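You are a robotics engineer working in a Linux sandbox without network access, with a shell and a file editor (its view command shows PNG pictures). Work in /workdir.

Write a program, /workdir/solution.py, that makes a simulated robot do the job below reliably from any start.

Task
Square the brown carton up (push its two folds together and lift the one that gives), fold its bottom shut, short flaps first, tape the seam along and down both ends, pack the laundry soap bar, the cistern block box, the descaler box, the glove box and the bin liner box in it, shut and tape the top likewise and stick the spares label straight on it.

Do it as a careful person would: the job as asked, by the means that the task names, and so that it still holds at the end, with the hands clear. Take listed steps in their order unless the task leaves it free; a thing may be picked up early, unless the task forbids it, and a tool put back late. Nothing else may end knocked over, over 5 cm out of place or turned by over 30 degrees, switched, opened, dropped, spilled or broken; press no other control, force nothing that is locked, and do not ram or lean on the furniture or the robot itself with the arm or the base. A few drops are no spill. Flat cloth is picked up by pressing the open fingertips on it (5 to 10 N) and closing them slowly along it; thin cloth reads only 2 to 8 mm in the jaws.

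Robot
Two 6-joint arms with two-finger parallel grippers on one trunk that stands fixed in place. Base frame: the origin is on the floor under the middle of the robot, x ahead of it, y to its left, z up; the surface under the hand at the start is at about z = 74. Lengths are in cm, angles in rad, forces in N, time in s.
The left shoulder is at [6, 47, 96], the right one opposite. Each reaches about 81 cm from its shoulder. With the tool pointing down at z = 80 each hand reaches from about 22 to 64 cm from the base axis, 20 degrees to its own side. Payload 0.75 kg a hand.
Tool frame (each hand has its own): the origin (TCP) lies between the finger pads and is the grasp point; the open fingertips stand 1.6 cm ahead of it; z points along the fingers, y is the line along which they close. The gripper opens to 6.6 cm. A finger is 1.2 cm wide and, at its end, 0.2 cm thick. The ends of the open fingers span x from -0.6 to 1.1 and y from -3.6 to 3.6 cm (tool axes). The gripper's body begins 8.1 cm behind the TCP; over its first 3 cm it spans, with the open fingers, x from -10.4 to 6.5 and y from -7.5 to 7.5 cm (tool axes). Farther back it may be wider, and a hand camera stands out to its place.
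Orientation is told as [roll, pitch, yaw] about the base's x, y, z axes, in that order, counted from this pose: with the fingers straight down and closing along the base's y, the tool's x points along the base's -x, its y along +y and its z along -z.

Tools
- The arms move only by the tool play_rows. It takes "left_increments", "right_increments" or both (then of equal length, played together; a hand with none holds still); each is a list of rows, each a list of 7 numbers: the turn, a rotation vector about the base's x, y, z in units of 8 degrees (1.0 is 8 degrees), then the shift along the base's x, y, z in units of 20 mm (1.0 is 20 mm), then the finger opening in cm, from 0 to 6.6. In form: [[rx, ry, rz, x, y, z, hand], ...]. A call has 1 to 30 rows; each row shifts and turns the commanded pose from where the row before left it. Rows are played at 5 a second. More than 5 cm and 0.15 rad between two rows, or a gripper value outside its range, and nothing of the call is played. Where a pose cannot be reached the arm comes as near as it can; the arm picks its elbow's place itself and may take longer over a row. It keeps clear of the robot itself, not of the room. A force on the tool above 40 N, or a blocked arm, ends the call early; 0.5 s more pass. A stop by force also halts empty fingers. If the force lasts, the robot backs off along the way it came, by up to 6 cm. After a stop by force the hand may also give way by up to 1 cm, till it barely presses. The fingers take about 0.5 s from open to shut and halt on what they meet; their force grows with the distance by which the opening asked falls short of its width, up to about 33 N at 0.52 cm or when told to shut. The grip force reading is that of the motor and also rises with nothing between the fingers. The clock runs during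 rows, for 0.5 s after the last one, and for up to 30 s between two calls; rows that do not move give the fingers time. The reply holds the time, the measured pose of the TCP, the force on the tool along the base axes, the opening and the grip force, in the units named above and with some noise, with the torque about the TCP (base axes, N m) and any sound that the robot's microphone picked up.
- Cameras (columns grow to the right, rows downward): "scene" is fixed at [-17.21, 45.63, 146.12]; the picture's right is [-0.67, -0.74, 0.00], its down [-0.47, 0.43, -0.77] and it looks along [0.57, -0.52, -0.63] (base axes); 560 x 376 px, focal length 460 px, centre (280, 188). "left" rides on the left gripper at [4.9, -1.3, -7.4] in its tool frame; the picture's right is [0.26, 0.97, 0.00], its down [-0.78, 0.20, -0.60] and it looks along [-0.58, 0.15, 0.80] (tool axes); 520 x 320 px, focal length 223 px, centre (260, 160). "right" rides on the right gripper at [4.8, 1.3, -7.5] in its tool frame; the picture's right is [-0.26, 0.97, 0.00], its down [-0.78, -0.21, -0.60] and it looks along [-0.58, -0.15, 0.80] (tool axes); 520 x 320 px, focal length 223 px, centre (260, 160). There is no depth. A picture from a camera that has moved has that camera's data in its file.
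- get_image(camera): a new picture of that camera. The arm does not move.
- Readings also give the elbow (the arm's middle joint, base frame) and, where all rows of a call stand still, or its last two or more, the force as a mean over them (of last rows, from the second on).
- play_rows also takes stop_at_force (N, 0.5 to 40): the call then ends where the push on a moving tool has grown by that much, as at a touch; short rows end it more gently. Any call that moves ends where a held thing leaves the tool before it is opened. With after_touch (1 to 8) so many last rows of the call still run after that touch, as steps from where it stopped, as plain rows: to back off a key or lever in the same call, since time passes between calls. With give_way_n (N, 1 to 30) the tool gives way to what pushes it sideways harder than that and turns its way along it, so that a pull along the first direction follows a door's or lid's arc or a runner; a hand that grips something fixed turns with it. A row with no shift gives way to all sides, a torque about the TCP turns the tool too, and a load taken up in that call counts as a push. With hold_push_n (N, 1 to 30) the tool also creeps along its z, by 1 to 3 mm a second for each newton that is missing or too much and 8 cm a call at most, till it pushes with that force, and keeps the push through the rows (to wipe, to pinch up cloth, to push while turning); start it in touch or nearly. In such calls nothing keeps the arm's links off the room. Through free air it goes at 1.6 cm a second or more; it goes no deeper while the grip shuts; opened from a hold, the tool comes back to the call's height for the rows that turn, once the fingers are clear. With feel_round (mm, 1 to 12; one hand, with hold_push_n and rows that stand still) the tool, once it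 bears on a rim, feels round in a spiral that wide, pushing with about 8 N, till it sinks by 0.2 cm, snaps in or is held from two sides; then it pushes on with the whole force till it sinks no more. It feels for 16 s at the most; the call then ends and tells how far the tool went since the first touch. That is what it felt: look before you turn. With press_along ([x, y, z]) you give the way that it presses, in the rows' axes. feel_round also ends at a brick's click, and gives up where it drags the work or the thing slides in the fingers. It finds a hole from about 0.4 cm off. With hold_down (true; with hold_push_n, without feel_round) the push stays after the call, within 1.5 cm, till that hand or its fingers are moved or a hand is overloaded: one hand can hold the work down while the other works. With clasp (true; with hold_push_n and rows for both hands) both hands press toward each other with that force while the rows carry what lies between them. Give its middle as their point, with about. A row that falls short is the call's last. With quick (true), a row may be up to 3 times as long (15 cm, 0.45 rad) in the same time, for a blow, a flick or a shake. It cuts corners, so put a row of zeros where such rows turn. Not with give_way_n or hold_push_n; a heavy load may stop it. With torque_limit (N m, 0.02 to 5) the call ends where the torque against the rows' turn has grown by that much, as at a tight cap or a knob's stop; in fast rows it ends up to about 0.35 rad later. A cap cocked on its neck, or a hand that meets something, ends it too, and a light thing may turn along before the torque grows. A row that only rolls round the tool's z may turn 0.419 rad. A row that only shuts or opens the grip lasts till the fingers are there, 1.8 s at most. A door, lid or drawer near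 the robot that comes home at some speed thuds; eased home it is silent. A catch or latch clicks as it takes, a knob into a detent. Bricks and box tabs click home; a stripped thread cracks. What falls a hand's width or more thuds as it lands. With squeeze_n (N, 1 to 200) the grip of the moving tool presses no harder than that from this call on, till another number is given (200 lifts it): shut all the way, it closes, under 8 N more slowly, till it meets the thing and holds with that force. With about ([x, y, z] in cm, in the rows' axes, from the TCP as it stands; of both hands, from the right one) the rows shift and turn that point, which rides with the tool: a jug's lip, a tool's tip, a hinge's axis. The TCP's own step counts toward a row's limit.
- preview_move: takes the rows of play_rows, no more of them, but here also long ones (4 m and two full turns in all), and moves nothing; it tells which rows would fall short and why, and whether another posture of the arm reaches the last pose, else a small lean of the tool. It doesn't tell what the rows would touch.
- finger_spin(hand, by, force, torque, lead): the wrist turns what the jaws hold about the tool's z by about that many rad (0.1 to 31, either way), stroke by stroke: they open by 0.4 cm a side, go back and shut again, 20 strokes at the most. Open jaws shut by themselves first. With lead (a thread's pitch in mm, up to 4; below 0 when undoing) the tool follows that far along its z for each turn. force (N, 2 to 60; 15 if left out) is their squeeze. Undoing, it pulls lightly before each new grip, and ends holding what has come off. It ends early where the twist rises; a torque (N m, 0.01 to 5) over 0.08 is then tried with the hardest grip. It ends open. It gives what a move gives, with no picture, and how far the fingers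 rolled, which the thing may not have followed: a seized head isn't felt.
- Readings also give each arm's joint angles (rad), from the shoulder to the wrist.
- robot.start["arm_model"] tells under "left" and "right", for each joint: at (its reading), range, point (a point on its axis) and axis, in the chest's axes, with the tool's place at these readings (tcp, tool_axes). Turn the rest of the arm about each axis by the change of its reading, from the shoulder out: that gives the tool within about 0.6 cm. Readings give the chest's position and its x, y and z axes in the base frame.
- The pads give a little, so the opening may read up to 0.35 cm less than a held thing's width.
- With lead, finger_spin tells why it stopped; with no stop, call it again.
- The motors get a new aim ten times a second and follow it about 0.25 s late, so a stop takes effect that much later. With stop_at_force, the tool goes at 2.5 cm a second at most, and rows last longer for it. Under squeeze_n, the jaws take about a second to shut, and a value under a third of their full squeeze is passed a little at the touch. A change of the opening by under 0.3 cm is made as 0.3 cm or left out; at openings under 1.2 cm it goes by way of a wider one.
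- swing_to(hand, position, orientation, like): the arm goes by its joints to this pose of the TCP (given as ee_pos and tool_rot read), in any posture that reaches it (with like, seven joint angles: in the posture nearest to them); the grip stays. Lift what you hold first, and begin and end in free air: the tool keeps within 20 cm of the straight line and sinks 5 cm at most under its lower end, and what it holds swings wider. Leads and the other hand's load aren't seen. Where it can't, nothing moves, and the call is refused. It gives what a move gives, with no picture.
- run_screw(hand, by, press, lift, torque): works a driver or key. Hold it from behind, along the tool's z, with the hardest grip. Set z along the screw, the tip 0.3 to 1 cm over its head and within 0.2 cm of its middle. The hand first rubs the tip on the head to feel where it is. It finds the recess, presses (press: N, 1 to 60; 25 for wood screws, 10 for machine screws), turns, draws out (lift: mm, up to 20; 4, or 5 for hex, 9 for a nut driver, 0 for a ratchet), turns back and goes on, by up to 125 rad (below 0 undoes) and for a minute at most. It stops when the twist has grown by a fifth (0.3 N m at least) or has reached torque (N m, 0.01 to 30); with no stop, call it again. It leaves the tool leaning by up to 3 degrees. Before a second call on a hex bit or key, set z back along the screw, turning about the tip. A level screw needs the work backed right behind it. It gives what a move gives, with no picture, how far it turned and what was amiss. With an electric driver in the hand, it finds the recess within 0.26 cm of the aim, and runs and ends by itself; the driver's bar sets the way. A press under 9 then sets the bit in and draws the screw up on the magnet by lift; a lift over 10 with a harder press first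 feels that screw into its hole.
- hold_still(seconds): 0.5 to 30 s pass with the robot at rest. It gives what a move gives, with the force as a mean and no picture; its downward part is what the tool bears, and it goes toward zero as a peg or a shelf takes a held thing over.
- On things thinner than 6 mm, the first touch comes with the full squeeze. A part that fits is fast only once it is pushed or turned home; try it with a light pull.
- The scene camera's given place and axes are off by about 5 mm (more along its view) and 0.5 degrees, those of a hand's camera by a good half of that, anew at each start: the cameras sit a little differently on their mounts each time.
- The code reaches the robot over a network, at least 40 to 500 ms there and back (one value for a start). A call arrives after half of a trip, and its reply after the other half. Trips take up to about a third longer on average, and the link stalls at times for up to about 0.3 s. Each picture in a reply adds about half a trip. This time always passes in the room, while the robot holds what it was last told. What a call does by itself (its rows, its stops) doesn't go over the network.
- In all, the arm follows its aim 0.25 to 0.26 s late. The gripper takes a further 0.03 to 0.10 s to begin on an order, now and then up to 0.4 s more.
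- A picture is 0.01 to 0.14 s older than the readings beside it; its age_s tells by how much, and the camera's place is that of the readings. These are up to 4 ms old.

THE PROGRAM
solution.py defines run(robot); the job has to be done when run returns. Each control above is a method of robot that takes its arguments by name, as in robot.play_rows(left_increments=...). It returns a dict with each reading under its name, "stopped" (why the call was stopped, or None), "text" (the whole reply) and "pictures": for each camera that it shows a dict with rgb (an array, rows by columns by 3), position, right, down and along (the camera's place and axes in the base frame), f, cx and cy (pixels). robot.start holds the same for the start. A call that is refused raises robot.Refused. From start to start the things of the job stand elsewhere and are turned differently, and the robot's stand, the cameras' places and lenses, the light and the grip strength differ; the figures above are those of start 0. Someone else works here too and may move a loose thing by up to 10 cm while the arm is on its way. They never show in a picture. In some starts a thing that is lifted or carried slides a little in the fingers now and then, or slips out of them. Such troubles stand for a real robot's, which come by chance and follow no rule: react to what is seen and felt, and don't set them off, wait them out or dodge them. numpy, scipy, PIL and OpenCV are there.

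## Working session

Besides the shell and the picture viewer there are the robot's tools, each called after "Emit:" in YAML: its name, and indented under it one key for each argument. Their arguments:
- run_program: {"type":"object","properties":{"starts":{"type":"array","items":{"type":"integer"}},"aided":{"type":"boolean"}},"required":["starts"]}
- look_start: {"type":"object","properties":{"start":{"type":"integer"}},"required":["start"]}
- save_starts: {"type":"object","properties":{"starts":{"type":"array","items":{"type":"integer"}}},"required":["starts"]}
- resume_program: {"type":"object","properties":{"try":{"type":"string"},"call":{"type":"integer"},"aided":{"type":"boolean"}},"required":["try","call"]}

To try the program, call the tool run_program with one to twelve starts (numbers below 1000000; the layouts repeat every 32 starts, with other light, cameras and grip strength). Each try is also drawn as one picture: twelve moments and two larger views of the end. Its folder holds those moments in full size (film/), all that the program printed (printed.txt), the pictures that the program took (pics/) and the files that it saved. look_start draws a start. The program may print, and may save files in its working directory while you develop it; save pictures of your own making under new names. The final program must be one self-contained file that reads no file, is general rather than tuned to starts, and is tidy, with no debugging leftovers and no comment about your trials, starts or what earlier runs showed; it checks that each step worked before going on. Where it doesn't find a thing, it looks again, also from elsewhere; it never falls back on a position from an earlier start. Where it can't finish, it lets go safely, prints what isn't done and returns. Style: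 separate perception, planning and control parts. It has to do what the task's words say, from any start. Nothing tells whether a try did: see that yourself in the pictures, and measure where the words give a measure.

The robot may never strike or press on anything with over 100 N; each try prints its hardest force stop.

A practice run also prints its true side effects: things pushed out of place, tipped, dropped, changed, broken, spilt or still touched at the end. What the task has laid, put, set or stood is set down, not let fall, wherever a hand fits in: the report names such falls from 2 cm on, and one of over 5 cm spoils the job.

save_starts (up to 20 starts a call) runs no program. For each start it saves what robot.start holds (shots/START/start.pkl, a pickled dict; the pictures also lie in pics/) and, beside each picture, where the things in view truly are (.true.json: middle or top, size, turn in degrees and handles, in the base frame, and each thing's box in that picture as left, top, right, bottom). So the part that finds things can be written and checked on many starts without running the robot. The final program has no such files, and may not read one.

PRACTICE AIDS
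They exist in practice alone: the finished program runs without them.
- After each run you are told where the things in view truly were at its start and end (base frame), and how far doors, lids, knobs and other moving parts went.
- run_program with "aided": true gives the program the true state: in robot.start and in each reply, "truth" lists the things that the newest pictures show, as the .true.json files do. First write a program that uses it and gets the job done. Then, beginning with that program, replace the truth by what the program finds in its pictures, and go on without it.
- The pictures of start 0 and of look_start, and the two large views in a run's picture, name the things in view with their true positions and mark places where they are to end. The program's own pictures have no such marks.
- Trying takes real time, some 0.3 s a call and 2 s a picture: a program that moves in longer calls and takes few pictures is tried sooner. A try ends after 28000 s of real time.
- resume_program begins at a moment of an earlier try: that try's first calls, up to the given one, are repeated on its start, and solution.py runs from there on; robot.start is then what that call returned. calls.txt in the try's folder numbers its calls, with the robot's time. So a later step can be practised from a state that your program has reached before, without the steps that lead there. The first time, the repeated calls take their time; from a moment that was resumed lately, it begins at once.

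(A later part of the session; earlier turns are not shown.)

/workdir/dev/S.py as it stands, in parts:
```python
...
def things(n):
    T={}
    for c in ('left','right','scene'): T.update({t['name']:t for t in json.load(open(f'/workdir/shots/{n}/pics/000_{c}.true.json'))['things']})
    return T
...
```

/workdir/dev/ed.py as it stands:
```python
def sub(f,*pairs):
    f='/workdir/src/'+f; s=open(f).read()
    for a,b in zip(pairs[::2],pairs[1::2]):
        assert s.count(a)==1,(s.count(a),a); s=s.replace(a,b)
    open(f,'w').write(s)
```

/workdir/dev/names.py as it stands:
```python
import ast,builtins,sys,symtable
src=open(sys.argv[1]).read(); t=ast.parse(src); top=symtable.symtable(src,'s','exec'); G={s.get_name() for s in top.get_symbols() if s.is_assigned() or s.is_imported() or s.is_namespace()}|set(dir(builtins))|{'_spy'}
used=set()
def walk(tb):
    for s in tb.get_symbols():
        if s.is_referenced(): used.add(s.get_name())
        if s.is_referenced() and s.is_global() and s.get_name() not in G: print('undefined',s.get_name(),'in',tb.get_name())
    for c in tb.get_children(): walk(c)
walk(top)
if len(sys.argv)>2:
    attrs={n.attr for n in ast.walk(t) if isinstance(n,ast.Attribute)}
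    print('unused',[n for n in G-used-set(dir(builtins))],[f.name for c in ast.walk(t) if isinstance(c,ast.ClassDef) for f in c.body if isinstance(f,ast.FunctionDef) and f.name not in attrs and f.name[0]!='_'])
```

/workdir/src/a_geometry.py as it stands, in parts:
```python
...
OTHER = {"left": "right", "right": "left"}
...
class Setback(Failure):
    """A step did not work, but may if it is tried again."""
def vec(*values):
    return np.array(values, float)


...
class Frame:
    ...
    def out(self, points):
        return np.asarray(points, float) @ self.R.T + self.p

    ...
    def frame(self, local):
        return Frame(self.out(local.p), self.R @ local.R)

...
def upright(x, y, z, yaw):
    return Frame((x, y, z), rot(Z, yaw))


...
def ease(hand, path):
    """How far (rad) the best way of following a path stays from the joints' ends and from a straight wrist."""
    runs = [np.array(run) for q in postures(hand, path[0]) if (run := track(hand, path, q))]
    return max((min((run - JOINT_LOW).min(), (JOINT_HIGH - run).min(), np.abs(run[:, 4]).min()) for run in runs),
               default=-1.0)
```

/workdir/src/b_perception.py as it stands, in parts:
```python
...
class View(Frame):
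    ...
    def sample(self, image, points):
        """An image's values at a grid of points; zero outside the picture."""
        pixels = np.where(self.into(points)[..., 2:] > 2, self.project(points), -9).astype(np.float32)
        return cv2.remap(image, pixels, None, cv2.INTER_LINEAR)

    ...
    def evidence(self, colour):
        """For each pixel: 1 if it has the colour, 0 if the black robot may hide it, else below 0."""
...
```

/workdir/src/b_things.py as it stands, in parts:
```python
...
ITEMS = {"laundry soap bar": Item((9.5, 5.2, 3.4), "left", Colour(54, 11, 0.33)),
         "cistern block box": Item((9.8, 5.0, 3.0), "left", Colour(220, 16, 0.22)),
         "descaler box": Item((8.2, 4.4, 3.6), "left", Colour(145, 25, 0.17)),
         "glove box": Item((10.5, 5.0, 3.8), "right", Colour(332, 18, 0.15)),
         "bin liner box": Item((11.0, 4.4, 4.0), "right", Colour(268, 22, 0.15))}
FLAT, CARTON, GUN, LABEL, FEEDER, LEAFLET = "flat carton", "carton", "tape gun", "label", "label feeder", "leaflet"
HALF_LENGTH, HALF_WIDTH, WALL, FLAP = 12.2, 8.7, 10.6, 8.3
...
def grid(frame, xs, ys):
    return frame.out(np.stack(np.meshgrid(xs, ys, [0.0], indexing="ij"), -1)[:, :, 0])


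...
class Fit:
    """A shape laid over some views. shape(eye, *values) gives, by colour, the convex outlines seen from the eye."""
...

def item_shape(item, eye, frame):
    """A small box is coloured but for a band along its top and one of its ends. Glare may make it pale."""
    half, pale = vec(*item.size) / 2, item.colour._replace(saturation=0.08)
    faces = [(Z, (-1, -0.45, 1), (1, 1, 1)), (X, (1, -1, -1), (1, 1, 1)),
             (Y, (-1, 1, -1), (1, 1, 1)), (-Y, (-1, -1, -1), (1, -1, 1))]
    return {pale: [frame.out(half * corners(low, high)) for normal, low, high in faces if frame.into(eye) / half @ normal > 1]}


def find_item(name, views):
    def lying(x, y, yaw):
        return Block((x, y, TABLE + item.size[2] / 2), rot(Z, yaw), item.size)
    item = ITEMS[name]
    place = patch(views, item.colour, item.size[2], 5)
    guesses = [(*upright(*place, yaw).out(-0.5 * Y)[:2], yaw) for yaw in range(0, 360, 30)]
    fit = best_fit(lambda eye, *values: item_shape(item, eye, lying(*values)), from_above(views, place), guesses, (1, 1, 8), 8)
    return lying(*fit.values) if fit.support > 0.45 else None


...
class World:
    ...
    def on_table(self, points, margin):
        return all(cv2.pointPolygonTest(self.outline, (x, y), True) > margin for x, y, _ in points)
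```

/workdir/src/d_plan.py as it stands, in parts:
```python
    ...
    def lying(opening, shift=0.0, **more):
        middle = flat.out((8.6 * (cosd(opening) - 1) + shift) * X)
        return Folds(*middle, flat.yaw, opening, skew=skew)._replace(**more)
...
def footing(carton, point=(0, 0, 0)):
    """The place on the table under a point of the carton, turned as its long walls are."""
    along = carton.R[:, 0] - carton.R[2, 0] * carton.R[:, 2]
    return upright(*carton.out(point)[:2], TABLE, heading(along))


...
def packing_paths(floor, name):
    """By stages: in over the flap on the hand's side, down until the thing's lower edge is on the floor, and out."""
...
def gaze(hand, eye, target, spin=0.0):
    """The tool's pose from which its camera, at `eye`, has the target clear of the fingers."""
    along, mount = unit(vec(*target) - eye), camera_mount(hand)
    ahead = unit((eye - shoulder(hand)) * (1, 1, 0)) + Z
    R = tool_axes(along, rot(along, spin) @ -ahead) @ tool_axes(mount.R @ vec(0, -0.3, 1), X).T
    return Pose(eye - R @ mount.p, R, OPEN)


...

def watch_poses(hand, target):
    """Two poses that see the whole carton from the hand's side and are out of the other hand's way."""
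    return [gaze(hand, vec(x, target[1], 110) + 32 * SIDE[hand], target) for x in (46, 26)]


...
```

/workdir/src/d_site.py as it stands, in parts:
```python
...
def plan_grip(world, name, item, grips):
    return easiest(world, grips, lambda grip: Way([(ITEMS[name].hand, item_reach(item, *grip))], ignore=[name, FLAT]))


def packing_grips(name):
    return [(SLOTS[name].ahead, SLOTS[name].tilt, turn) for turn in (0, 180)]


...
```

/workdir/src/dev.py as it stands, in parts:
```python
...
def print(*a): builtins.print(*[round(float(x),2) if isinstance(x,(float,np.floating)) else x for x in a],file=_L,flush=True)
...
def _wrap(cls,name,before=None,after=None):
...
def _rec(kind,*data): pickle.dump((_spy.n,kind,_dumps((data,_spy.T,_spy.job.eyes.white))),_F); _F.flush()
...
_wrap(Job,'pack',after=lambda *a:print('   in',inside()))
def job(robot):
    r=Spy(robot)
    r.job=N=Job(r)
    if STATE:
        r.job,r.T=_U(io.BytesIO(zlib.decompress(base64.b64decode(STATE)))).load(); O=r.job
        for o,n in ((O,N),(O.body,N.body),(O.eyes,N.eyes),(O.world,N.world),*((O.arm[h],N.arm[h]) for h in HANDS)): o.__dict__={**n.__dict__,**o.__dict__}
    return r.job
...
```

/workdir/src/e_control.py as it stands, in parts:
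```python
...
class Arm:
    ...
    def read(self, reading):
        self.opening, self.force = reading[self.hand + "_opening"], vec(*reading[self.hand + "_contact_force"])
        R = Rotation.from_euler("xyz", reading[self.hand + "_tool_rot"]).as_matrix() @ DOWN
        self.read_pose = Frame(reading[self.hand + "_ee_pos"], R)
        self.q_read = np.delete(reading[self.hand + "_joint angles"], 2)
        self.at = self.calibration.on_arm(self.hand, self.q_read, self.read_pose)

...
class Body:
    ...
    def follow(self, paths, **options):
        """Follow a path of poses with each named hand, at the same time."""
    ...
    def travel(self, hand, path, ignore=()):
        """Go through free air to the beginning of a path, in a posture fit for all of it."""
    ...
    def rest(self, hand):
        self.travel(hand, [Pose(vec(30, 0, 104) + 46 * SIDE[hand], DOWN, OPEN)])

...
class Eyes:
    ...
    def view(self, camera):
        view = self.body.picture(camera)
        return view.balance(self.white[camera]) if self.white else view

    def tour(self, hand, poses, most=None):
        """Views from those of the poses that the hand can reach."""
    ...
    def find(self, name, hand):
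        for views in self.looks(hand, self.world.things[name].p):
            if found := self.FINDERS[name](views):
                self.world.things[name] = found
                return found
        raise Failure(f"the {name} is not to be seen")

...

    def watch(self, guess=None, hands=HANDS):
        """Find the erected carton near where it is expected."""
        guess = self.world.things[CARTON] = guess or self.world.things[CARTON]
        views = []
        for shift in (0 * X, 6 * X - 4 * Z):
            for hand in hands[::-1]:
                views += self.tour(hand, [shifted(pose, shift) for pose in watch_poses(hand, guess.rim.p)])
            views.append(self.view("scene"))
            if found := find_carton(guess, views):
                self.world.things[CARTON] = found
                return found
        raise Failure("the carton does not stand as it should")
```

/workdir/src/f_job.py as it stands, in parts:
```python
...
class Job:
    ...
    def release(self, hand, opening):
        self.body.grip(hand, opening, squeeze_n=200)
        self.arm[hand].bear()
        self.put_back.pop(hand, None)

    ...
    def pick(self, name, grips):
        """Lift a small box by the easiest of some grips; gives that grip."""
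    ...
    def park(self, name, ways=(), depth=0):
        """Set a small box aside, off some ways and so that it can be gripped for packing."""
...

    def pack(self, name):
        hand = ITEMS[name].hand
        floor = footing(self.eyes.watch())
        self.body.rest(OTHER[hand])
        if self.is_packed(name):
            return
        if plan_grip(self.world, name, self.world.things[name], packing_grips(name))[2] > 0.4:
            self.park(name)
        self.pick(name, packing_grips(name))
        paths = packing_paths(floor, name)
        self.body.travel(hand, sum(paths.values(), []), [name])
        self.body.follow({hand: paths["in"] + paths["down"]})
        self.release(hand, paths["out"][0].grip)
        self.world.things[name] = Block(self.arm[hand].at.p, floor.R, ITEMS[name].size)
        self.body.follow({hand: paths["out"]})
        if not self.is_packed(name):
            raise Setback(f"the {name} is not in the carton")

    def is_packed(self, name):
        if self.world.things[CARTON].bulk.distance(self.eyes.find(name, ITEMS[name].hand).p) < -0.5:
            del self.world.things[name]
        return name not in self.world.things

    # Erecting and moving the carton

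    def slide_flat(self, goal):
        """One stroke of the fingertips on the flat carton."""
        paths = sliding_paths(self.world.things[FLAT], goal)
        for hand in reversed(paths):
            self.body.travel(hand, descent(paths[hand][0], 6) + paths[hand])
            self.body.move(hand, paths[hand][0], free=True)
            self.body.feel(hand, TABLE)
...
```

```bash
cd /workdir && PYTHONPATH=dev python3 - <<'E'
from ed import sub
sub('b_things.py','''def item_shape(item, eye, frame):
    """A small box is coloured but for a band along its top and one of its ends. Glare may make it pale."""
    half, pale = vec(*item.size) / 2, item.colour._replace(saturation=0.08)
''','''def item_shape(item, eye, frame, saturation=0.08):
    """A small box is coloured but for a band along its top and one of its ends. Glare may make it pale."""
    half, colour = vec(*item.size) / 2, item.colour._replace(saturation=saturation)
''','''    return {pale: [frame.out''','''    return {colour: [frame.out''',
'''    return lying(*fit.values) if fit.support > 0.45 else None
''','''    vivid = Fit(lambda eye: item_shape(item, eye, lying(*fit.values), item.colour.saturation), fit.views, ())
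    return lying(*fit.values) if fit.support > 0.45 and vivid.support > 0.2 else None


def area_inside(carton, colour, view):
    """How many square cm of a colour a view shows in the open carton."""
    points = grid(carton, np.arange(-HALF_LENGTH, HALF_LENGTH, 0.5), np.arange(-HALF_WIDTH, HALF_WIDTH, 0.5)) - 1.5 * Z
    return np.count_nonzero(view.sample(view.evidence(colour), points) > 0.2) / 4
''')
sub('e_control.py','''            if found := self.FINDERS[name](views):
''','''            found = self.FINDERS[name](views)
            if found and self.world.on_table([found.p], -3):
''','''    def watch(self''','''    def sees_packed(self, name):
        carton = self.world.things[CARTON]
        self.body.rest("left")
        views = self.tour("right", look_in_poses(carton.rim), 1)
        return any(area_inside(carton, ITEMS[name].colour, view) > 10 for view in views)

    def watch(self''')
sub('d_plan.py','''def watch_poses(''','''def look_in_poses(rim):
    """Poses from which the right hand's camera sees all of the open carton's floor."""
    return [gaze("right", rim.out((x, -5, height)), rim.out(-8 * Z)) for height in (23, 27) for x in (-2, 4)]


def watch_poses(''')
s=open('src/f_job.py').read()
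a=s.index('    def pack(self, name):'); b=s.index('    # Erecting and moving')
s=s[:a]+'''    def put_in(self, name):
        hand = ITEMS[name].hand
        paths = packing_paths(footing(self.eyes.watch()), name)
        self.body.rest(OTHER[hand])
        if plan_grip(self.world, name, self.eyes.find(name, hand), packing_grips(name))[2] > 0.4:
            self.park(name)
        self.pick(name, packing_grips(name))
        self.body.travel(hand, sum(paths.values(), []), [name])
        self.body.follow({hand: paths["in"] + paths["down"]})
        self.release(hand, paths["out"][0].grip)
        self.body.follow({hand: paths["out"]})

    def pack(self, name):
        if not self.eyes.sees_packed(name):
            self.put_in(name)
            if not self.eyes.sees_packed(name):
                raise Setback(f"the {name} is not in the carton")
        del self.world.things[name]

'''+s[b:]
open('src/f_job.py','w').write(s)
sub('dev.py','''def job(robot):''','''_wrap(None,'area_inside',after=lambda o,c,col,v:(_rec('inside',[v],c),1<o<20 and print('   none? area',_spy.n,o)))
def job(robot):''')
E
cat > /tmp/t.py <<'E'
exec(open('/workdir/dev/S.py').read())
for y in (-5,-8,-12,-16):
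  print([round(ease('right',[p]),2) for p in look_in_poses(upright(33,y,84.75,-3))])
E
python3 /tmp/t.py; dev/all 113_start44 293 8
```

```text
[np.float64(0.31), -1.0, np.float64(0.14), -1.0]
[np.float64(0.39), np.float64(0.1), np.float64(0.23), -1.0]
[np.float64(0.45), np.float64(0.21), np.float64(0.31), np.float64(0.06)]
[np.float64(0.5), np.float64(0.27), np.float64(0.36), np.float64(0.14)]
```

```bash
cd /workdir && sed -i 's/for height in (23, 27) for x in (-2, 4)/for height in (23, 27) for x in (-4, -8)/' src/d_plan.py && python3 /tmp/t.py | sed 's/np.float64//g'; dev/all 113_start44 293 8
```

```text
[(0.39), (0.5), (0.22), (0.33)]
[(0.45), (0.55), (0.29), (0.39)]
[(0.52), (0.61), (0.37), (0.46)]
[(0.56), (0.66), (0.41), (0.5)]
```

Emit:
resume_program:
  try: "113_start44"
  call: 293
  aided: true

```text
start 44: the program ran to its end; ended at 1780 s after 366 calls; force stops 0; side effects: none; picture: runs/121_start44/film.png
truly, at the start (base frame, cm): laundry soap bar middle [40.0, 9.5, 75.7], turned 0.0 degrees; brown carton inside top [35.7, -7.0, 82.8], turned -103.0 degrees; cistern block box middle [36.5, 18.9, 75.5], turned 25.0 degrees; descaler box middle [34.3, 32.4, 75.8], turned -139.0 degrees; glove box middle [30.3, -38.9, 75.9], turned -20.0 degrees; bin liner box middle [44.5, -43.5, 76.0], turned -1.0 degrees; spares label middle [51.5, 13.4, 81.5], turned -79.0 degrees; brown carton back wall middle [36.5, -24.6, 75.2], turned to 178.0 degrees (shut 90.0, open 0.0); brown carton back bottom flap middle [27.1, -22.5, 75.2], turned to 0.0 degrees (shut 90.0, open 0.0); brown carton back top flap middle [45.9, -26.7, 75.2], turned to 0.0 degrees (shut 90.0, open 0.0); brown carton left bottom flap middle [32.0, -2.6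, 74.9], turned to 0.0 degrees (shut 90.0, open 0.0); brown carton left wall middle [41.0, -4.6, 74.9], turned to 2.0 degrees (shut 90.0, open 0.0); brown carton front bottom flap middle [30.9, -5.9, 74.2], turned to 0.0 degrees (shut 90.0, open 0.0); brown carton front top flap middle [49.7, -10.1, 74.2], turned to 0.0 degrees (shut 90.0, open 0.0); brown carton left top flap middle [50.0, -6.6, 74.9], turned to 0.0 degrees (shut 90.0, open 0.0); label feeder middle [54.0, 13.8, 77.7], turned -79.0 degrees
truly, at the end (base frame, cm): brown carton middle [41.3, 1.8, 79.5], turned -2.0 degrees; spares label middle [41.6, -3.9, 85.0], turned -92.0 degrees; red tape gun middle [38.0, -57.3, 76.9], turned 14.0 degrees; brown carton back wall middle [41.3, -15.5, 79.5], turned to 91.8 degrees (shut 90.0, open 0.0); brown carton back top flap middle [41.4, -11.2, 84.8], turned to 90.1 degrees (shut 90.0, open 0.0); brown carton left top flap middle [33.5, -6.5, 84.4], turned to 90.0 degrees (shut 90.0, open 0.0)
truly, parts that move: brown carton back wall turns from 90 (shut) to 0 (open) degrees: 178 at the start, 45 to 178 on the way, 91.8 at the end; brown carton back bottom flap turns from 90 (shut) to 0 (open) degrees: 0 at the start, -2.3 to 90.3 on the way, 90.1 at the end; brown carton back top flap turns from 90 (shut) to 0 (open) degrees: 0 at the start, -1.6 to 90.3 on the way, 90.1 at the end; brown carton left bottom flap turns from 90 (shut) to 0 (open) degrees: 0 at the start, 0 to 134.2 on the way, 89.8 at the end; brown carton left wall turns from 90 (shut) to 0 (open) degrees: 2 at the start, 2 to 135 on the way, 88.2 at the end; brown carton front bottom flap turns from 90 (shut) to 0 (open) degrees: 0 at the start, 0 to 90.3 on the way, 90.2 at the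 end; brown carton front top flap turns from 90 (shut) to 0 (open) degrees: 0 at the start, -1.5 to 90.3 on the way, 90.3 at the end; brown carton left top flap turns from 90 (shut) to 0 (open) degrees: 0 at the start, -1.1 to 127.8 on the way, 90 at the end
```

```bash
cd /workdir && dev/l 170
```

```text
/workdir/runs/121_start44 658 1780.0 s get_image
293 STEP 8
293 pack laundry
   c 305 5 (32.7 -6.6 -3) sh2 [ 0  0 -2  2] e[-0.3  0.1 -0. ] y-3.0 B lw88
   in lau[ 6.  -5.2  2.4]-2
326 STEP 9
326 pack cistern
   c 338 5 (32.6 -6.6 -4) sh3 [ 0  0 -1  3] e[-0.4  0.2 -0. ] y-3.0 B lw88
   none? area 358 19.5
   in lau[ 6.  -5.2  2.4]-2 cis[-6.3 -5.7  2.2]1
358 STEP 10
358 pack descale
   c 370 5 (32.7 -6.6 -3) sh3 [ 0  0 -1  3] e[-0.3  0.2 -0. ] y-3.0 B lw88
   in lau[ 6.2 -5.7  2.4]2 cis[-6.3 -5.7  2.2]1 des[6.6 0.9 2.5]1
393 STEP 11
393 pack glove b
   c 405 5 (32.7 -6.7 -4) sh3 [ 0  0 -1  3] e[-0.4  0.1 -0. ] y-3.0 B lw88
   none? area 425 19.25
   in lau[ 6.3 -5.6  2.4]2 cis[-6.2 -5.8  2.2]1 des[6.6 1.  2.5]1 glo[-5.5  5.6  2.6]-2
425 STEP 12
425 pack bin lin
   c 437 5 (32.7 -6.5 -4) sh2 [ 0  0 -1  3] e[-0.3  0.1 -0. ] y-4.0 B lw88
   in lau[ 6.3 -5.6  2.4]2 cis[-6.2 -5.8  2.2]1 des[6.6 1.  2.5]1 glo[-5.5  6.   2.6]0 bin[-4.5  0.   2.7]0
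458 STEP 13
458 fold_short_flap top -1 130
458 carry
   c 473 5 (40.5 -6.5 -2) sh3 [0 0 0 3] e[-0.1  0.1 -0. ] y-1.0 B lw88
   c 489 5 (40.5 -6.4 -1) sh2 [65  0  2  4] e[-0.1  0.1 -0. ] y-1.0 B lt76 lw88
489 STEP 14
489 fold_short_flap top 1 130
   c 505 5 (41.1 -6.7 -1) sh2 [65 65  1  2] e[-0.1  0.2 -0. ] y-2.0 B lt76 rt75 lw88
505 STEP 15
505 shut_and_tape top 62
505 shut_long_flaps
   c 523 3 (41.2 -6.7 -2) sh1 [90 90  2 91] e[-0.1  0.1 -0. ] y-2.0 B ft89 lt90 rt90 lw88
   c 540 3 (41.2 -6.7 -1) sh2 [90 90 91 97] e[-0.   0.1 -0. ] y-2.0 B bt90 ft89 lt90 rt90 lw88
540 tape_seam 62
540 take_gun
   h 559 (([0. , 0. , 0.1]), -2)
   h 562 (([-0.1,  0. ,  0.1]), -3)
   r 563 14.8 0  [14.9 -0.2 -4.9] [14.9 -0.8 -5. ]
   r 564 13.5 2  [13.4 -0.   0.2] [13.5  0.7 -0.3]
   r 566 1 4  [0.7 1.1 1.9] [0.1 0.9 1.6]
   r 569 -10.4 6  [-10.6   1.2   1.9] [-10.8   0.7   1.4]
   r 572 -14.3 0  [-14.1   1.5   0.6] [-13.7   0.3   0.2]
   r 573 -13.5 1 snap [-13.4   1.   -3.9] [-15.   -0.7  -6.6]
   r 575 -18 -1 snap [-17.9   0.8   8.7] [-19.7  -0.9   5.9]
579 STEP 16
579 lay_gun
   h 586 (([0.8, 0. , 0.5]), -8)
   c 600 5 (41.3 -6.7 -2) sh3 [ 90  90  92 103] e[ 0.   0.1 -0. ] y-2.0 B bt90 ft90 lt90 rt90 lw88
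600 STEP 17
605 STEP 18
605 stick_label
   g 616 label e(-0.6 -0.3 0) -> e(-0.8 -0.6 -3)
   h 629 (([-0.8,  0. ,  0.4]), 0)
639 STEP 19
   c 651 5 (41.3 -6.7 -2) sh2 [ 90  90  94 108] e[ 0.   0.2 -0. ] y-2.0 B bt90 ft90 lt90 rt90 lw88
   L (41.5 -4.0 -3) e(-0.1 -0.1 -1)
DONE
```

View /workdir/runs/121_start44/film.png

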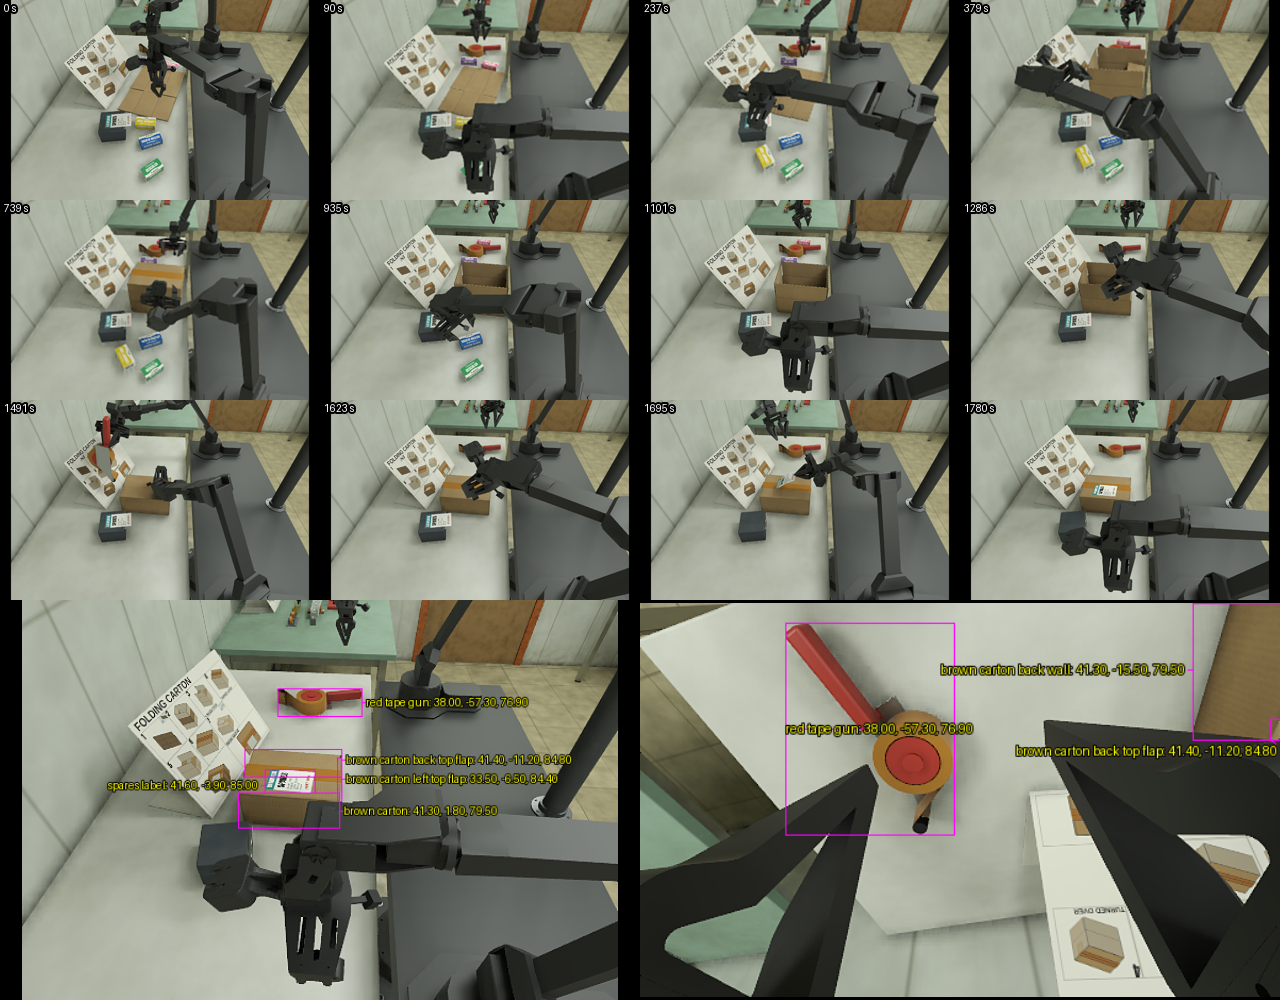

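```bash
cd /workdir && cat src/[a-f]*_*.py > solution.py && python3 dev/names.py solution.py
```

```text
(no output)
```

Emit:
run_program:
  starts: [42]

```text
start 42: the program ran to its end; ended at 1869 s after 729 calls; force stops 0; side effects: none; picture: runs/122_start42/film.png
truly, at the start (base frame, cm): brown carton middle [38.3, -12.6, 74.2], turned -81.0 degrees; laundry soap bar middle [36.8, 33.6, 75.7], turned 66.0 degrees; brown carton inside top [33.6, -13.3, 82.8], turned -81.0 degrees; cistern block box middle [28.8, 13.2, 75.5], turned -10.0 degrees; descaler box middle [25.2, 26.7, 75.8], turned -92.0 degrees; glove box middle [28.2, -46.0, 75.9], turned 1.0 degrees; bin liner box middle [47.2, -48.7, 76.0], turned 1.0 degrees; spares label middle [44.1, 13.5, 81.5], turned -108.0 degrees; brown carton back bottom flap middle [31.3, -30.8, 75.2], turned to 0.0 degrees (shut 90.0, open 0.0); brown carton back wall middle [40.9, -29.3, 75.2], turned to 178.0 degrees (shut 90.0, open 0.0); brown carton front bottom flap middle [28.7, -14.0, 74.2], turned to 0.0 degrees (shut 90.0, open 0.0); brown carton left bottom flap middle [28.6, -10.5, 74.9], turned to 0.0 degrees (shut 90.0, open 0.0); brown carton left wall middle [37.7, -9.1, 74.9], turned to 2.0 degrees (shut 90.0, open 0.0); brown carton back top flap middle [50.4, -27.9, 75.2], turned to 0.0 degrees (shut 90.0, open 0.0); label feeder middle [46.5, 12.7, 77.7], turned -108.0 degrees; brown carton front top flap middle [47.8, -11.1, 74.2], turned to 0.0 degrees (shut 90.0, open 0.0)
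truly, at the end (base frame, cm): brown carton middle [40.7, 2.8, 79.5], turned -4.0 degrees; spares label middle [39.9, -3.0, 85.0], turned -95.0 degrees; red tape gun middle [44.5, -60.8, 76.9], turned 1.0 degrees; brown carton back wall middle [39.9, -14.6, 79.5], turned to 91.8 degrees (shut 90.0, open 0.0); brown carton back top flap middle [40.2, -10.3, 84.8], turned to 90.2 degrees (shut 90.0, open 0.0)
truly, parts that move: brown carton back bottom flap turns from 90 (shut) to 0 (open) degrees: 0 at the start, -3.2 to 90.3 on the way, 90 at the end; brown carton back wall turns from 90 (shut) to 0 (open) degrees: 178 at the start, 45 to 178 on the way, 91.8 at the end; brown carton front bottom flap turns from 90 (shut) to 0 (open) degrees: 0 at the start, 0 to 90.3 on the way, 90 at the end; brown carton left bottom flap turns from 90 (shut) to 0 (open) degrees: 0 at the start, 0 to 133.7 on the way, 89.7 at the end; brown carton left wall turns from 90 (shut) to 0 (open) degrees: 2 at the start, 2 to 135 on the way, 88.2 at the end; brown carton back top flap turns from 90 (shut) to 0 (open) degrees: 0 at the start, -1.4 to 90.3 on the way, 90.2 at the end; brown carton front top flap turns from 90 (shut) to 0 (open) degrees: 0 at the start, -1.2 to 90.3 on the way, 90.3 at the end; brown carton left top flap turns from 90 (shut) to 0 (open) degrees: 0 at the start, -1.3 to 127.9 on the way, 90 at the end
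The carton is packed, taped and labelled.
```

```bash
cd /workdir && mkdir -p keep && cp solution.py keep/122.py && cp -r src keep/src122 && dev/all && ls runs | tail -2
```

```text
121_start44
122_start42
```

Emit:
run_program:
  starts: [38,51,58,63,39,49]
  aided: true

```text
start 38: the program ran to its end; ended at 1886 s after 665 calls; force stops 0; side effects: none; picture: runs/123_start38/film.png
truly, at the start (base frame, cm): brown carton middle [43.5, -2.5, 74.2], turned -90.0 degrees; laundry soap bar middle [35.0, 15.5, 75.7], turned -2.0 degrees; brown carton inside top [38.8, -2.5, 82.8], turned -90.0 degrees; cistern block box middle [28.3, 35.7, 75.5], turned 93.0 degrees; descaler box middle [39.8, 39.2, 75.8], turned 147.0 degrees; glove box middle [35.0, -37.8, 75.9], turned 1.0 degrees; bin liner box middle [55.1, -39.1, 76.0], turned -2.0 degrees; spares label middle [52.0, 23.0, 81.5], turned -90.0 degrees; label feeder middle [54.6, 23.0, 77.7], turned -90.0 degrees; brown carton left bottom flap middle [34.3, 1.0, 74.9], turned to 0.0 degrees (shut 90.0, open 0.0); brown carton back bottom flap middle [33.9, -19.5, 75.2], turned to 0.0 degrees (shut 90.0, open 0.0); brown carton left wall middle [43.5, 1.0, 74.9], turned to 2.0 degrees (shut 90.0, open 0.0); brown carton right bottom flap middle [34.3, -23.0, 74.5], turned to -0.0 degrees (shut 90.0, open 0.0); brown carton back wall middle [43.5, -19.5, 75.2], turned to 178.0 degrees (shut 90.0, open 0.0); brown carton front bottom flap middle [33.9, -2.5, 74.2], turned to 0.0 degrees (shut 90.0, open 0.0); brown carton left top flap middle [52.7, 1.0, 74.9], turned to 0.0 degrees (shut 90.0, open 0.0)
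truly, at the end (base frame, cm): brown carton middle [40.6, 2.3, 79.5], turned -3.0 degrees; spares label middle [39.9, -3.6, 85.0], turned -91.0 degrees; red tape gun middle [46.1, -49.8, 76.9], turned 2.0 degrees; brown carton back wall middle [40.1, -15.1, 79.5], turned to 91.6 degrees (shut 90.0, open 0.0); brown carton back top flap middle [40.3, -10.8, 84.8], turned to 90.2 degrees (shut 90.0, open 0.0); label feeder middle [54.6, 23.0, 77.7], turned -90.0 degrees
truly, parts that move: brown carton left bottom flap turns from 90 (shut) to 0 (open) degrees: 0 at the start, 0 to 133.2 on the way, 89.8 at the end; brown carton back bottom flap turns from 90 (shut) to 0 (open) degrees: 0 at the start, -2.3 to 90.3 on the way, 90.1 at the end; brown carton left wall turns from 90 (shut) to 0 (open) degrees: 2 at the start, 2 to 135 on the way, 88.4 at the end; brown carton right bottom flap turns from 90 (shut) to 0 (open) degrees: -0 at the start, -0.7 to 134 on the way, 89.8 at the end; brown carton back wall turns from 90 (shut) to 0 (open) degrees: 178 at the start, 45 to 178 on the way, 91.6 at the end; brown carton front bottom flap turns from 90 (shut) to 0 (open) degrees: 0 at the start, -0.7 to 90.3 on the way, 90.2 at the end; brown carton left top flap turns from 90 (shut) to 0 (open) degrees: 0 at the start, -0.8 to 129.4 on the way, 90 at the end; brown carton front top flap turns from 90 (shut) to 0 (open) degrees: 0 at the start, -1.4 to 90.3 on the way, 90.3 at the end

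start 51: the program ran to its end; ended at 1795 s after 702 calls; force stops 0; side effects: none; picture: runs/123_start51/film.png
truly, at the start (base frame, cm): laundry soap bar middle [35.0, 5.5, 75.7], turned -2.0 degrees; brown carton inside top [38.8, -12.5, 82.8], turned -90.0 degrees; cistern block box middle [35.0, 14.0, 75.5], turned 3.0 degrees; descaler box middle [41.0, 29.2, 75.8], turned 66.0 degrees; glove box middle [35.0, -47.8, 75.9], turned 1.0 degrees; bin liner box middle [50.0, -47.8, 76.0], turned -2.0 degrees; spares label middle [52.0, 13.0, 81.5], turned -90.0 degrees; brown carton back wall middle [43.5, -29.5, 75.2], turned to 178.0 degrees (shut 90.0, open 0.0); brown carton back bottom flap middle [33.9, -29.5, 75.2], turned to 0.0 degrees (shut 90.0, open 0.0); brown carton right wall middle [43.5, -33.0, 74.5], turned to 2.0 degrees (shut 90.0, open 0.0); brown carton right bottom flap middle [34.2, -33.0, 74.5], turned to -0.0 degrees (shut 90.0, open 0.0); brown carton back top flap middle [53.1, -29.5, 75.2], turned to 0.0 degrees (shut 90.0, open 0.0); brown carton right top flap middle [52.7, -33.0, 74.5], turned to -0.0 degrees (shut 90.0, open 0.0); brown carton front bottom flap middle [33.9, -12.5, 74.2], turned to 0.0 degrees (shut 90.0, open 0.0); brown carton left bottom flap middle [34.3, -9.0, 74.9], turned to 0.0 degrees (shut 90.0, open 0.0); brown carton left wall middle [43.5, -9.0, 74.9], turned to 2.0 degrees (shut 90.0, open 0.0)
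truly, at the end (base frame, cm): brown carton middle [40.4, 2.2, 79.5], turned -1.0 degrees; spares label middle [40.2, -3.4, 85.0], turned -90.0 degrees; red tape gun middle [45.9, -60.3, 76.9], turned 2.0 degrees; brown carton back wall middle [40.6, -15.2, 79.5], turned to 92.1 degrees (shut 90.0, open 0.0); brown carton back top flap middle [40.7, -10.9, 84.8], turned to 90.1 degrees (shut 90.0, open 0.0); brown carton left top flap middle [32.7, -6.2, 84.4], turned to 89.9 degrees (shut 90.0, open 0.0)
truly, parts that move: brown carton back wall turns from 90 (shut) to 0 (open) degrees: 178 at the start, 45 to 178 on the way, 92.1 at the end; brown carton back bottom flap turns from 90 (shut) to 0 (open) degrees: 0 at the start, -2.3 to 90.3 on the way, 90.1 at the end; brown carton right wall turns from 90 (shut) to 0 (open) degrees: 2 at the start, 2 to 135 on the way, 87.9 at the end; brown carton right bottom flap turns from 90 (shut) to 0 (open) degrees: -0 at the start, -0.6 to 135.4 on the way, 89.8 at the end; brown carton back top flap turns from 90 (shut) to 0 (open) degrees: 0 at the start, -1.5 to 90.3 on the way, 90.1 at the end; brown carton right top flap turns from 90 (shut) to 0 (open) degrees: -0 at the start, -0 to 123.2 on the way, 89.9 at the end; brown carton front bottom flap turns from 90 (shut) to 0 (open) degrees: 0 at the start, 0 to 90.3 on the way, 90.2 at the end; brown carton left bottom flap turns from 90 (shut) to 0 (open) degrees: 0 at the start, 0 to 135.5 on the way, 89.8 at the end

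start 58: the program ran to its end; ended at 1830 s after 728 calls; force stops 0; side effects: none; picture: runs/123_start58/film.png
truly, at the start (base frame, cm): laundry soap bar middle [30.0, 5.5, 75.7], turned -2.0 degrees; brown carton inside top [30.9, -11.8, 82.8], turned -91.0 degrees; cistern block box middle [23.4, 18.7, 75.5], turned -101.0 degrees; descaler box middle [37.8, 25.5, 75.8], turned 131.0 degrees; glove box middle [28.2, -46.1, 75.9], turned 17.0 degrees; bin liner box middle [50.9, -45.4, 76.0], turned -173.0 degrees; spares label middle [47.0, 13.0, 81.5], turned -90.0 degrees; brown carton back wall middle [35.2, -28.9, 75.2], turned to 178.0 degrees (shut 90.0, open 0.0); brown carton right wall middle [35.1, -32.4, 74.5], turned to 2.0 degrees (shut 90.0, open 0.0); brown carton back top flap middle [44.8, -29.2, 75.2], turned to 0.0 degrees (shut 90.0, open 0.0); brown carton right top flap middle [44.3, -32.7, 74.5], turned to -0.0 degrees (shut 90.0, open 0.0); brown carton back bottom flap middle [25.6, -28.7, 75.2], turned to 0.0 degrees (shut 90.0, open 0.0); brown carton right bottom flap middle [25.9, -32.2, 74.5], turned to -0.0 degrees (shut 90.0, open 0.0); label feeder middle [49.6, 13.0, 77.7], turned -90.0 degrees; brown carton left wall middle [35.7, -8.4, 74.9], turned to 2.0 degrees (shut 90.0, open 0.0); brown carton left bottom flap middle [26.5, -8.2, 74.9], turned to 0.0 degrees (shut 90.0, open 0.0)
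truly, at the end (base frame, cm): brown carton middle [40.0, 0.9, 79.5], turned -7.0 degrees; spares label middle [38.4, -5.0, 85.0], turned -94.0 degrees; red tape gun middle [25.6, -69.6, 76.9], turned 38.0 degrees; brown carton back wall middle [38.3, -16.4, 79.5], turned to 91.6 degrees (shut 90.0, open 0.0); brown carton back top flap middle [38.8, -12.1, 84.8], turned to 90.2 degrees (shut 90.0, open 0.0); brown carton left top flap middle [31.3, -6.7, 84.4], turned to 90.0 degrees (shut 90.0, open 0.0)
truly, parts that move: brown carton back wall turns from 90 (shut) to 0 (open) degrees: 178 at the start, 45 to 178 on the way, 91.6 at the end; brown carton right wall turns from 90 (shut) to 0 (open) degrees: 2 at the start, 2 to 135 on the way, 88.4 at the end; brown carton back top flap turns from 90 (shut) to 0 (open) degrees: 0 at the start, -1.2 to 90.3 on the way, 90.2 at the end; brown carton right top flap turns from 90 (shut) to 0 (open) degrees: -0 at the start, -0 to 126 on the way, 90 at the end; brown carton back bottom flap turns from 90 (shut) to 0 (open) degrees: 0 at the start, -2.4 to 90.3 on the way, 90.1 at the end; brown carton right bottom flap turns from 90 (shut) to 0 (open) degrees: -0 at the start, -0.4 to 137.9 on the way, 89.8 at the end; brown carton left wall turns from 90 (shut) to 0 (open) degrees: 2 at the start, 2 to 135 on the way, 88.4 at the end; brown carton left bottom flap turns from 90 (shut) to 0 (open) degrees: 0 at the start, 0 to 135.4 on the way, 89.8 at the end

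start 63: the program ran to its end; ended at 297 s after 130 calls; force stops 0; side effects: none; picture: runs/123_start63/film.png
truly, at the start (base frame, cm): brown carton middle [41.7, -13.7, 74.2], turned -71.0 degrees; laundry soap bar middle [27.6, 5.6, 75.7], turned 171.0 degrees; brown carton inside top [37.3, -15.3, 82.8], turned -71.0 degrees; cistern block box middle [36.3, 14.5, 75.5], turned 8.0 degrees; descaler box middle [29.6, 26.5, 75.8], turned 168.0 degrees; glove box middle [28.8, -43.4, 75.9], turned 29.0 degrees; bin liner box middle [49.4, -48.8, 76.0], turned 22.0 degrees; spares label middle [50.5, 9.1, 81.5], turned -94.0 degrees; brown carton back wall middle [47.4, -29.7, 75.2], turned to 178.0 degrees (shut 90.0, open 0.0); brown carton back bottom flap middle [38.3, -32.9, 75.2], turned to 0.0 degrees (shut 90.0, open 0.0); brown carton back top flap middle [56.5, -26.5, 75.2], turned to 0.0 degrees (shut 90.0, open 0.0); label feeder middle [53.1, 8.9, 77.7], turned -94.0 degrees; brown carton left wall middle [40.6, -10.4, 74.9], turned to 2.0 degrees (shut 90.0, open 0.0); brown carton left bottom flap middle [31.8, -13.5, 74.9], turned to 0.0 degrees (shut 90.0, open 0.0); brown carton left top flap middle [49.3, -7.3, 74.9], turned to 0.0 degrees (shut 90.0, open 0.0); brown carton front bottom flap middle [32.6, -16.9, 74.2], turned to 0.0 degrees (shut 90.0, open 0.0)
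truly, at the end (base frame, cm): laundry soap bar middle [43.2, 24.2, 75.7], turned -1.0 degrees; brown carton inside top [37.1, -14.0, 82.8], turned -71.0 degrees; cistern block box middle [36.3, 14.5, 75.5], turned 8.0 degrees; descaler box middle [29.6, 26.5, 75.8], turned 168.0 degrees; glove box middle [28.8, -43.4, 75.9], turned 29.0 degrees; bin liner box middle [55.9, -51.9, 76.0], turned 24.0 degrees; spares label middle [50.5, 9.1, 81.5], turned -94.0 degrees; red tape gun middle [38.2, -63.4, 76.9], turned 9.0 degrees; brown carton left wall middle [40.4, -9.1, 74.9], turned to 2.0 degrees (shut 90.0, open 0.0); brown carton left bottom flap middle [31.6, -12.1, 74.9], turned to -0.0 degrees (shut 90.0, open 0.0); brown carton right bottom flap middle [39.4, -34.9, 74.5], turned to -0.1 degrees (shut 90.0, open 0.0); brown carton back bottom flap middle [37.9, -31.7, 75.2], turned to -0.0 degrees (shut 90.0, open 0.0); brown carton left top flap middle [49.1, -6.2, 74.9], turned to 0.0 degrees (shut 90.0, open 0.0); label feeder middle [53.1, 8.9, 77.7], turned -94.0 degrees; brown carton front bottom flap middle [32.4, -15.6, 74.2], turned to 0.3 degrees (shut 90.0, open 0.0); brown carton front top flap middle [50.6, -9.4, 74.2], turned to 0.3 degrees (shut 90.0, open 0.0)
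truly, parts that move: brown carton back wall turns from 90 (shut) to 0 (open) degrees: 178 at the start, 157.2 to 178 on the way, 178 at the end; brown carton back bottom flap turns from 90 (shut) to 0 (open) degrees: 0 at the start, 0 to 0 on the way, -0 at the end; brown carton back top flap turns from 90 (shut) to 0 (open) degrees: 0 at the start, 0 to 0.1 on the way, 0.1 at the end; brown carton left wall turns from 90 (shut) to 0 (open) degrees: 2 at the start, 2 to 22.8 on the way, 2 at the end; brown carton left bottom flap turns from 90 (shut) to 0 (open) degrees: 0 at the start, 0 to 0 on the way, -0 at the end; brown carton left top flap turns from 90 (shut) to 0 (open) degrees: 0 at the start, 0 to 0 on the way, 0 at the end; brown carton front bottom flap turns from 90 (shut) to 0 (open) degrees: 0 at the start, 0 to 0.3 on the way, 0.3 at the end; brown carton front top flap turns from 90 (shut) to 0 (open) degrees: 0 at the start, 0 to 0.4 on the way, 0.3 at the end

start 39: the program ran to its end; ended at 1940 s after 694 calls; force stops 0; side effects: none; picture: runs/123_start39/film.png
truly, at the start (base frame, cm): brown carton middle [36.4, -4.4, 74.2], turned -102.0 degrees; laundry soap bar middle [32.5, 15.1, 75.7], turned -89.0 degrees; brown carton inside top [31.7, -3.4, 82.8], turned -102.0 degrees; cistern block box middle [32.5, 24.4, 75.5], turned 5.0 degrees; descaler box middle [27.0, 34.9, 75.8], turned 3.0 degrees; glove box middle [30.3, -37.6, 75.9], turned 15.0 degrees; bin liner box middle [52.4, -35.3, 76.0], turned -13.0 degrees; spares label middle [47.4, 21.3, 81.5], turned -114.0 degrees; brown carton back wall middle [32.8, -21.0, 75.2], turned to 178.0 degrees (shut 90.0, open 0.0); brown carton back top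 flap middle [42.2, -23.1, 75.2], turned to 0.0 degrees (shut 90.0, open 0.0); label feeder middle [49.7, 20.3, 77.7], turned -114.0 degrees; brown carton right wall middle [32.0, -24.5, 74.5], turned to 2.0 degrees (shut 90.0, open 0.0); brown carton right top flap middle [41.0, -26.4, 74.5], turned to -0.0 degrees (shut 90.0, open 0.0); brown carton back bottom flap middle [23.3, -19.0, 75.2], turned to 0.0 degrees (shut 90.0, open 0.0); brown carton left wall middle [37.1, -1.0, 74.9], turned to 2.0 degrees (shut 90.0, open 0.0); brown carton front top flap middle [45.8, -6.5, 74.2], turned to 0.0 degrees (shut 90.0, open 0.0)
truly, at the end (base frame, cm): brown carton middle [40.6, 3.2, 79.5], turned -4.0 degrees; spares label middle [39.8, -2.8, 85.0], turned -92.0 degrees; red tape gun middle [40.0, -54.2, 76.9], turned 18.0 degrees; brown carton back wall middle [40.0, -14.1, 79.5], turned to 92.2 degrees (shut 90.0, open 0.0); label feeder middle [49.7, 20.3, 77.7], turned -114.0 degrees; brown carton back top flap middle [40.3, -9.8, 84.8], turned to 90.2 degrees (shut 90.0, open 0.0)
truly, parts that move: brown carton back wall turns from 90 (shut) to 0 (open) degrees: 178 at the start, 45 to 178 on the way, 92.2 at the end; brown carton back top flap turns from 90 (shut) to 0 (open) degrees: 0 at the start, -1.2 to 90.3 on the way, 90.2 at the end; brown carton right wall turns from 90 (shut) to 0 (open) degrees: 2 at the start, 2 to 135 on the way, 87.8 at the end; brown carton right top flap turns from 90 (shut) to 0 (open) degrees: -0 at the start, -0 to 125.4 on the way, 90 at the end; brown carton back bottom flap turns from 90 (shut) to 0 (open) degrees: 0 at the start, -2.3 to 90.3 on the way, 90 at the end; brown carton left wall turns from 90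 (shut) to 0 (open) degrees: 2 at the start, 2 to 135 on the way, 87.8 at the end; brown carton front top flap turns from 90 (shut) to 0 (open) degrees: 0 at the start, -1.5 to 90.3 on the way, 90.3 at the end; brown carton left bottom flap turns from 90 (shut) to 0 (open) degrees: 0 at the start, 0 to 137.3 on the way, 89.7 at the end

start 49: the program ran to its end; ended at 680 s after 271 calls; force stops 1, the hardest at 40 N; side effects: none; picture: runs/123_start49/film.png
truly, at the start (base frame, cm): brown carton middle [39.2, -3.5, 74.2], turned -92.0 degrees; laundry soap bar middle [28.7, 15.6, 75.7], turned 16.0 degrees; brown carton inside top [34.5, -3.3, 82.8], turned -92.0 degrees; cistern block box middle [29.6, 24.8, 75.5], turned -6.0 degrees; descaler box middle [28.2, 36.1, 75.8], turned 2.0 degrees; glove box middle [27.2, -36.6, 75.9], turned -17.0 degrees; bin liner box middle [43.1, -38.4, 76.0], turned -26.0 degrees; spares label middle [43.8, 22.4, 81.5], turned -111.0 degrees; brown carton back wall middle [38.7, -20.4, 75.2], turned to 178.0 degrees (shut 90.0, open 0.0); brown carton back bottom flap middle [29.1, -20.2, 75.2], turned to 0.0 degrees (shut 90.0, open 0.0); brown carton back top flap middle [48.4, -20.7, 75.2], turned to 0.0 degrees (shut 90.0, open 0.0); label feeder middle [46.2, 21.5, 77.7], turned -111.0 degrees; brown carton left bottom flap middle [30.1, 0.3, 74.9], turned to 0.0 degrees (shut 90.0, open 0.0); brown carton left wall middle [39.3, 0.1, 74.9], turned to 2.0 degrees (shut 90.0, open 0.0); brown carton front bottom flap middle [29.6, -3.2, 74.2], turned to 0.0 degrees (shut 90.0, open 0.0); brown carton front top flap middle [48.9, -3.7, 74.2], turned to 0.0 degrees (shut 90.0, open 0.0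)
truly, at the end (base frame, cm): brown carton middle [35.0, 4.9, 87.9], turned -178.0 degrees; laundry soap bar middle [40.3, 37.7, 75.7], turned -75.0 degrees; cistern block box middle [29.6, 24.8, 75.5], turned -6.0 degrees; descaler box middle [28.2, 36.1, 75.8], turned 2.0 degrees; glove box middle [28.0, -65.9, 75.9], turned -11.0 degrees; bin liner box middle [58.4, -38.0, 76.0], turned 40.0 degrees; spares label middle [43.8, 22.4, 81.5], turned -111.0 degrees; brown carton back bottom flap middle [35.4, -10.5, 97.1], turned to 27.2 degrees (shut 90.0, open 0.0); brown carton left bottom flap middle [43.1, -3.4, 93.0], turned to 88.0 degrees (shut 90.0, open 0.0); brown carton back wall middle [35.5, -12.4, 87.9], turned to 90.8 degrees (shut 90.0, open 0.0); brown carton front bottom flap middle [35.1, 1.5, 95.8], turned to 52.8 degrees (shut 90.0, open 0.0); brown carton right bottom flap middle [27.4, -4.1, 93.0], turned to 87.0 degrees (shut 90.0, open 0.0); brown carton left wall middle [47.4, -3.2, 87.9], turned to 89.2 degrees (shut 90.0, open 0.0); brown carton back top flap middle [35.5, -12.4, 78.3], turned to 0.3 degrees (shut 90.0, open 0.0); brown carton right wall middle [23.1, -4.3, 87.9], turned to 89.2 degrees (shut 90.0, open 0.0); brown carton left top flap middle [47.4, -3.2, 78.7], turned to 0.0 degrees (shut 90.0, open 0.0)
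truly, parts that move: brown carton back wall turns from 90 (shut) to 0 (open) degrees: 178 at the start, 45 to 178 on the way, 90.8 at the end; brown carton back bottom flap turns from 90 (shut) to 0 (open) degrees: 0 at the start, -2.2 to 52.9 on the way, 27.2 at the end; brown carton back top flap turns from 90 (shut) to 0 (open) degrees: 0 at the start, -4.3 to 3.1 on the way, 0.3 at the end; brown carton left bottom flap turns from 90 (shut) to 0 (open) degrees: 0 at the start, 0 to 135.6 on the way, 88 at the end; brown carton left wall turns from 90 (shut) to 0 (open) degrees: 2 at the start, 2 to 135 on the way, 89.2 at the end; brown carton front bottom flap turns from 90 (shut) to 0 (open) degrees: 0 at the start, -0.5 to 90.3 on the way, 52.8 at the end; brown carton front top flap turns from 90 (shut) to 0 (open) degrees: 0 at the start, 0 to 6.9 on the way, 2.1 at the end; brown carton left top flap turns from 90 (shut) to 0 (open) degrees: 0 at the start, 0 to 0 on the way, 0 at the end
```

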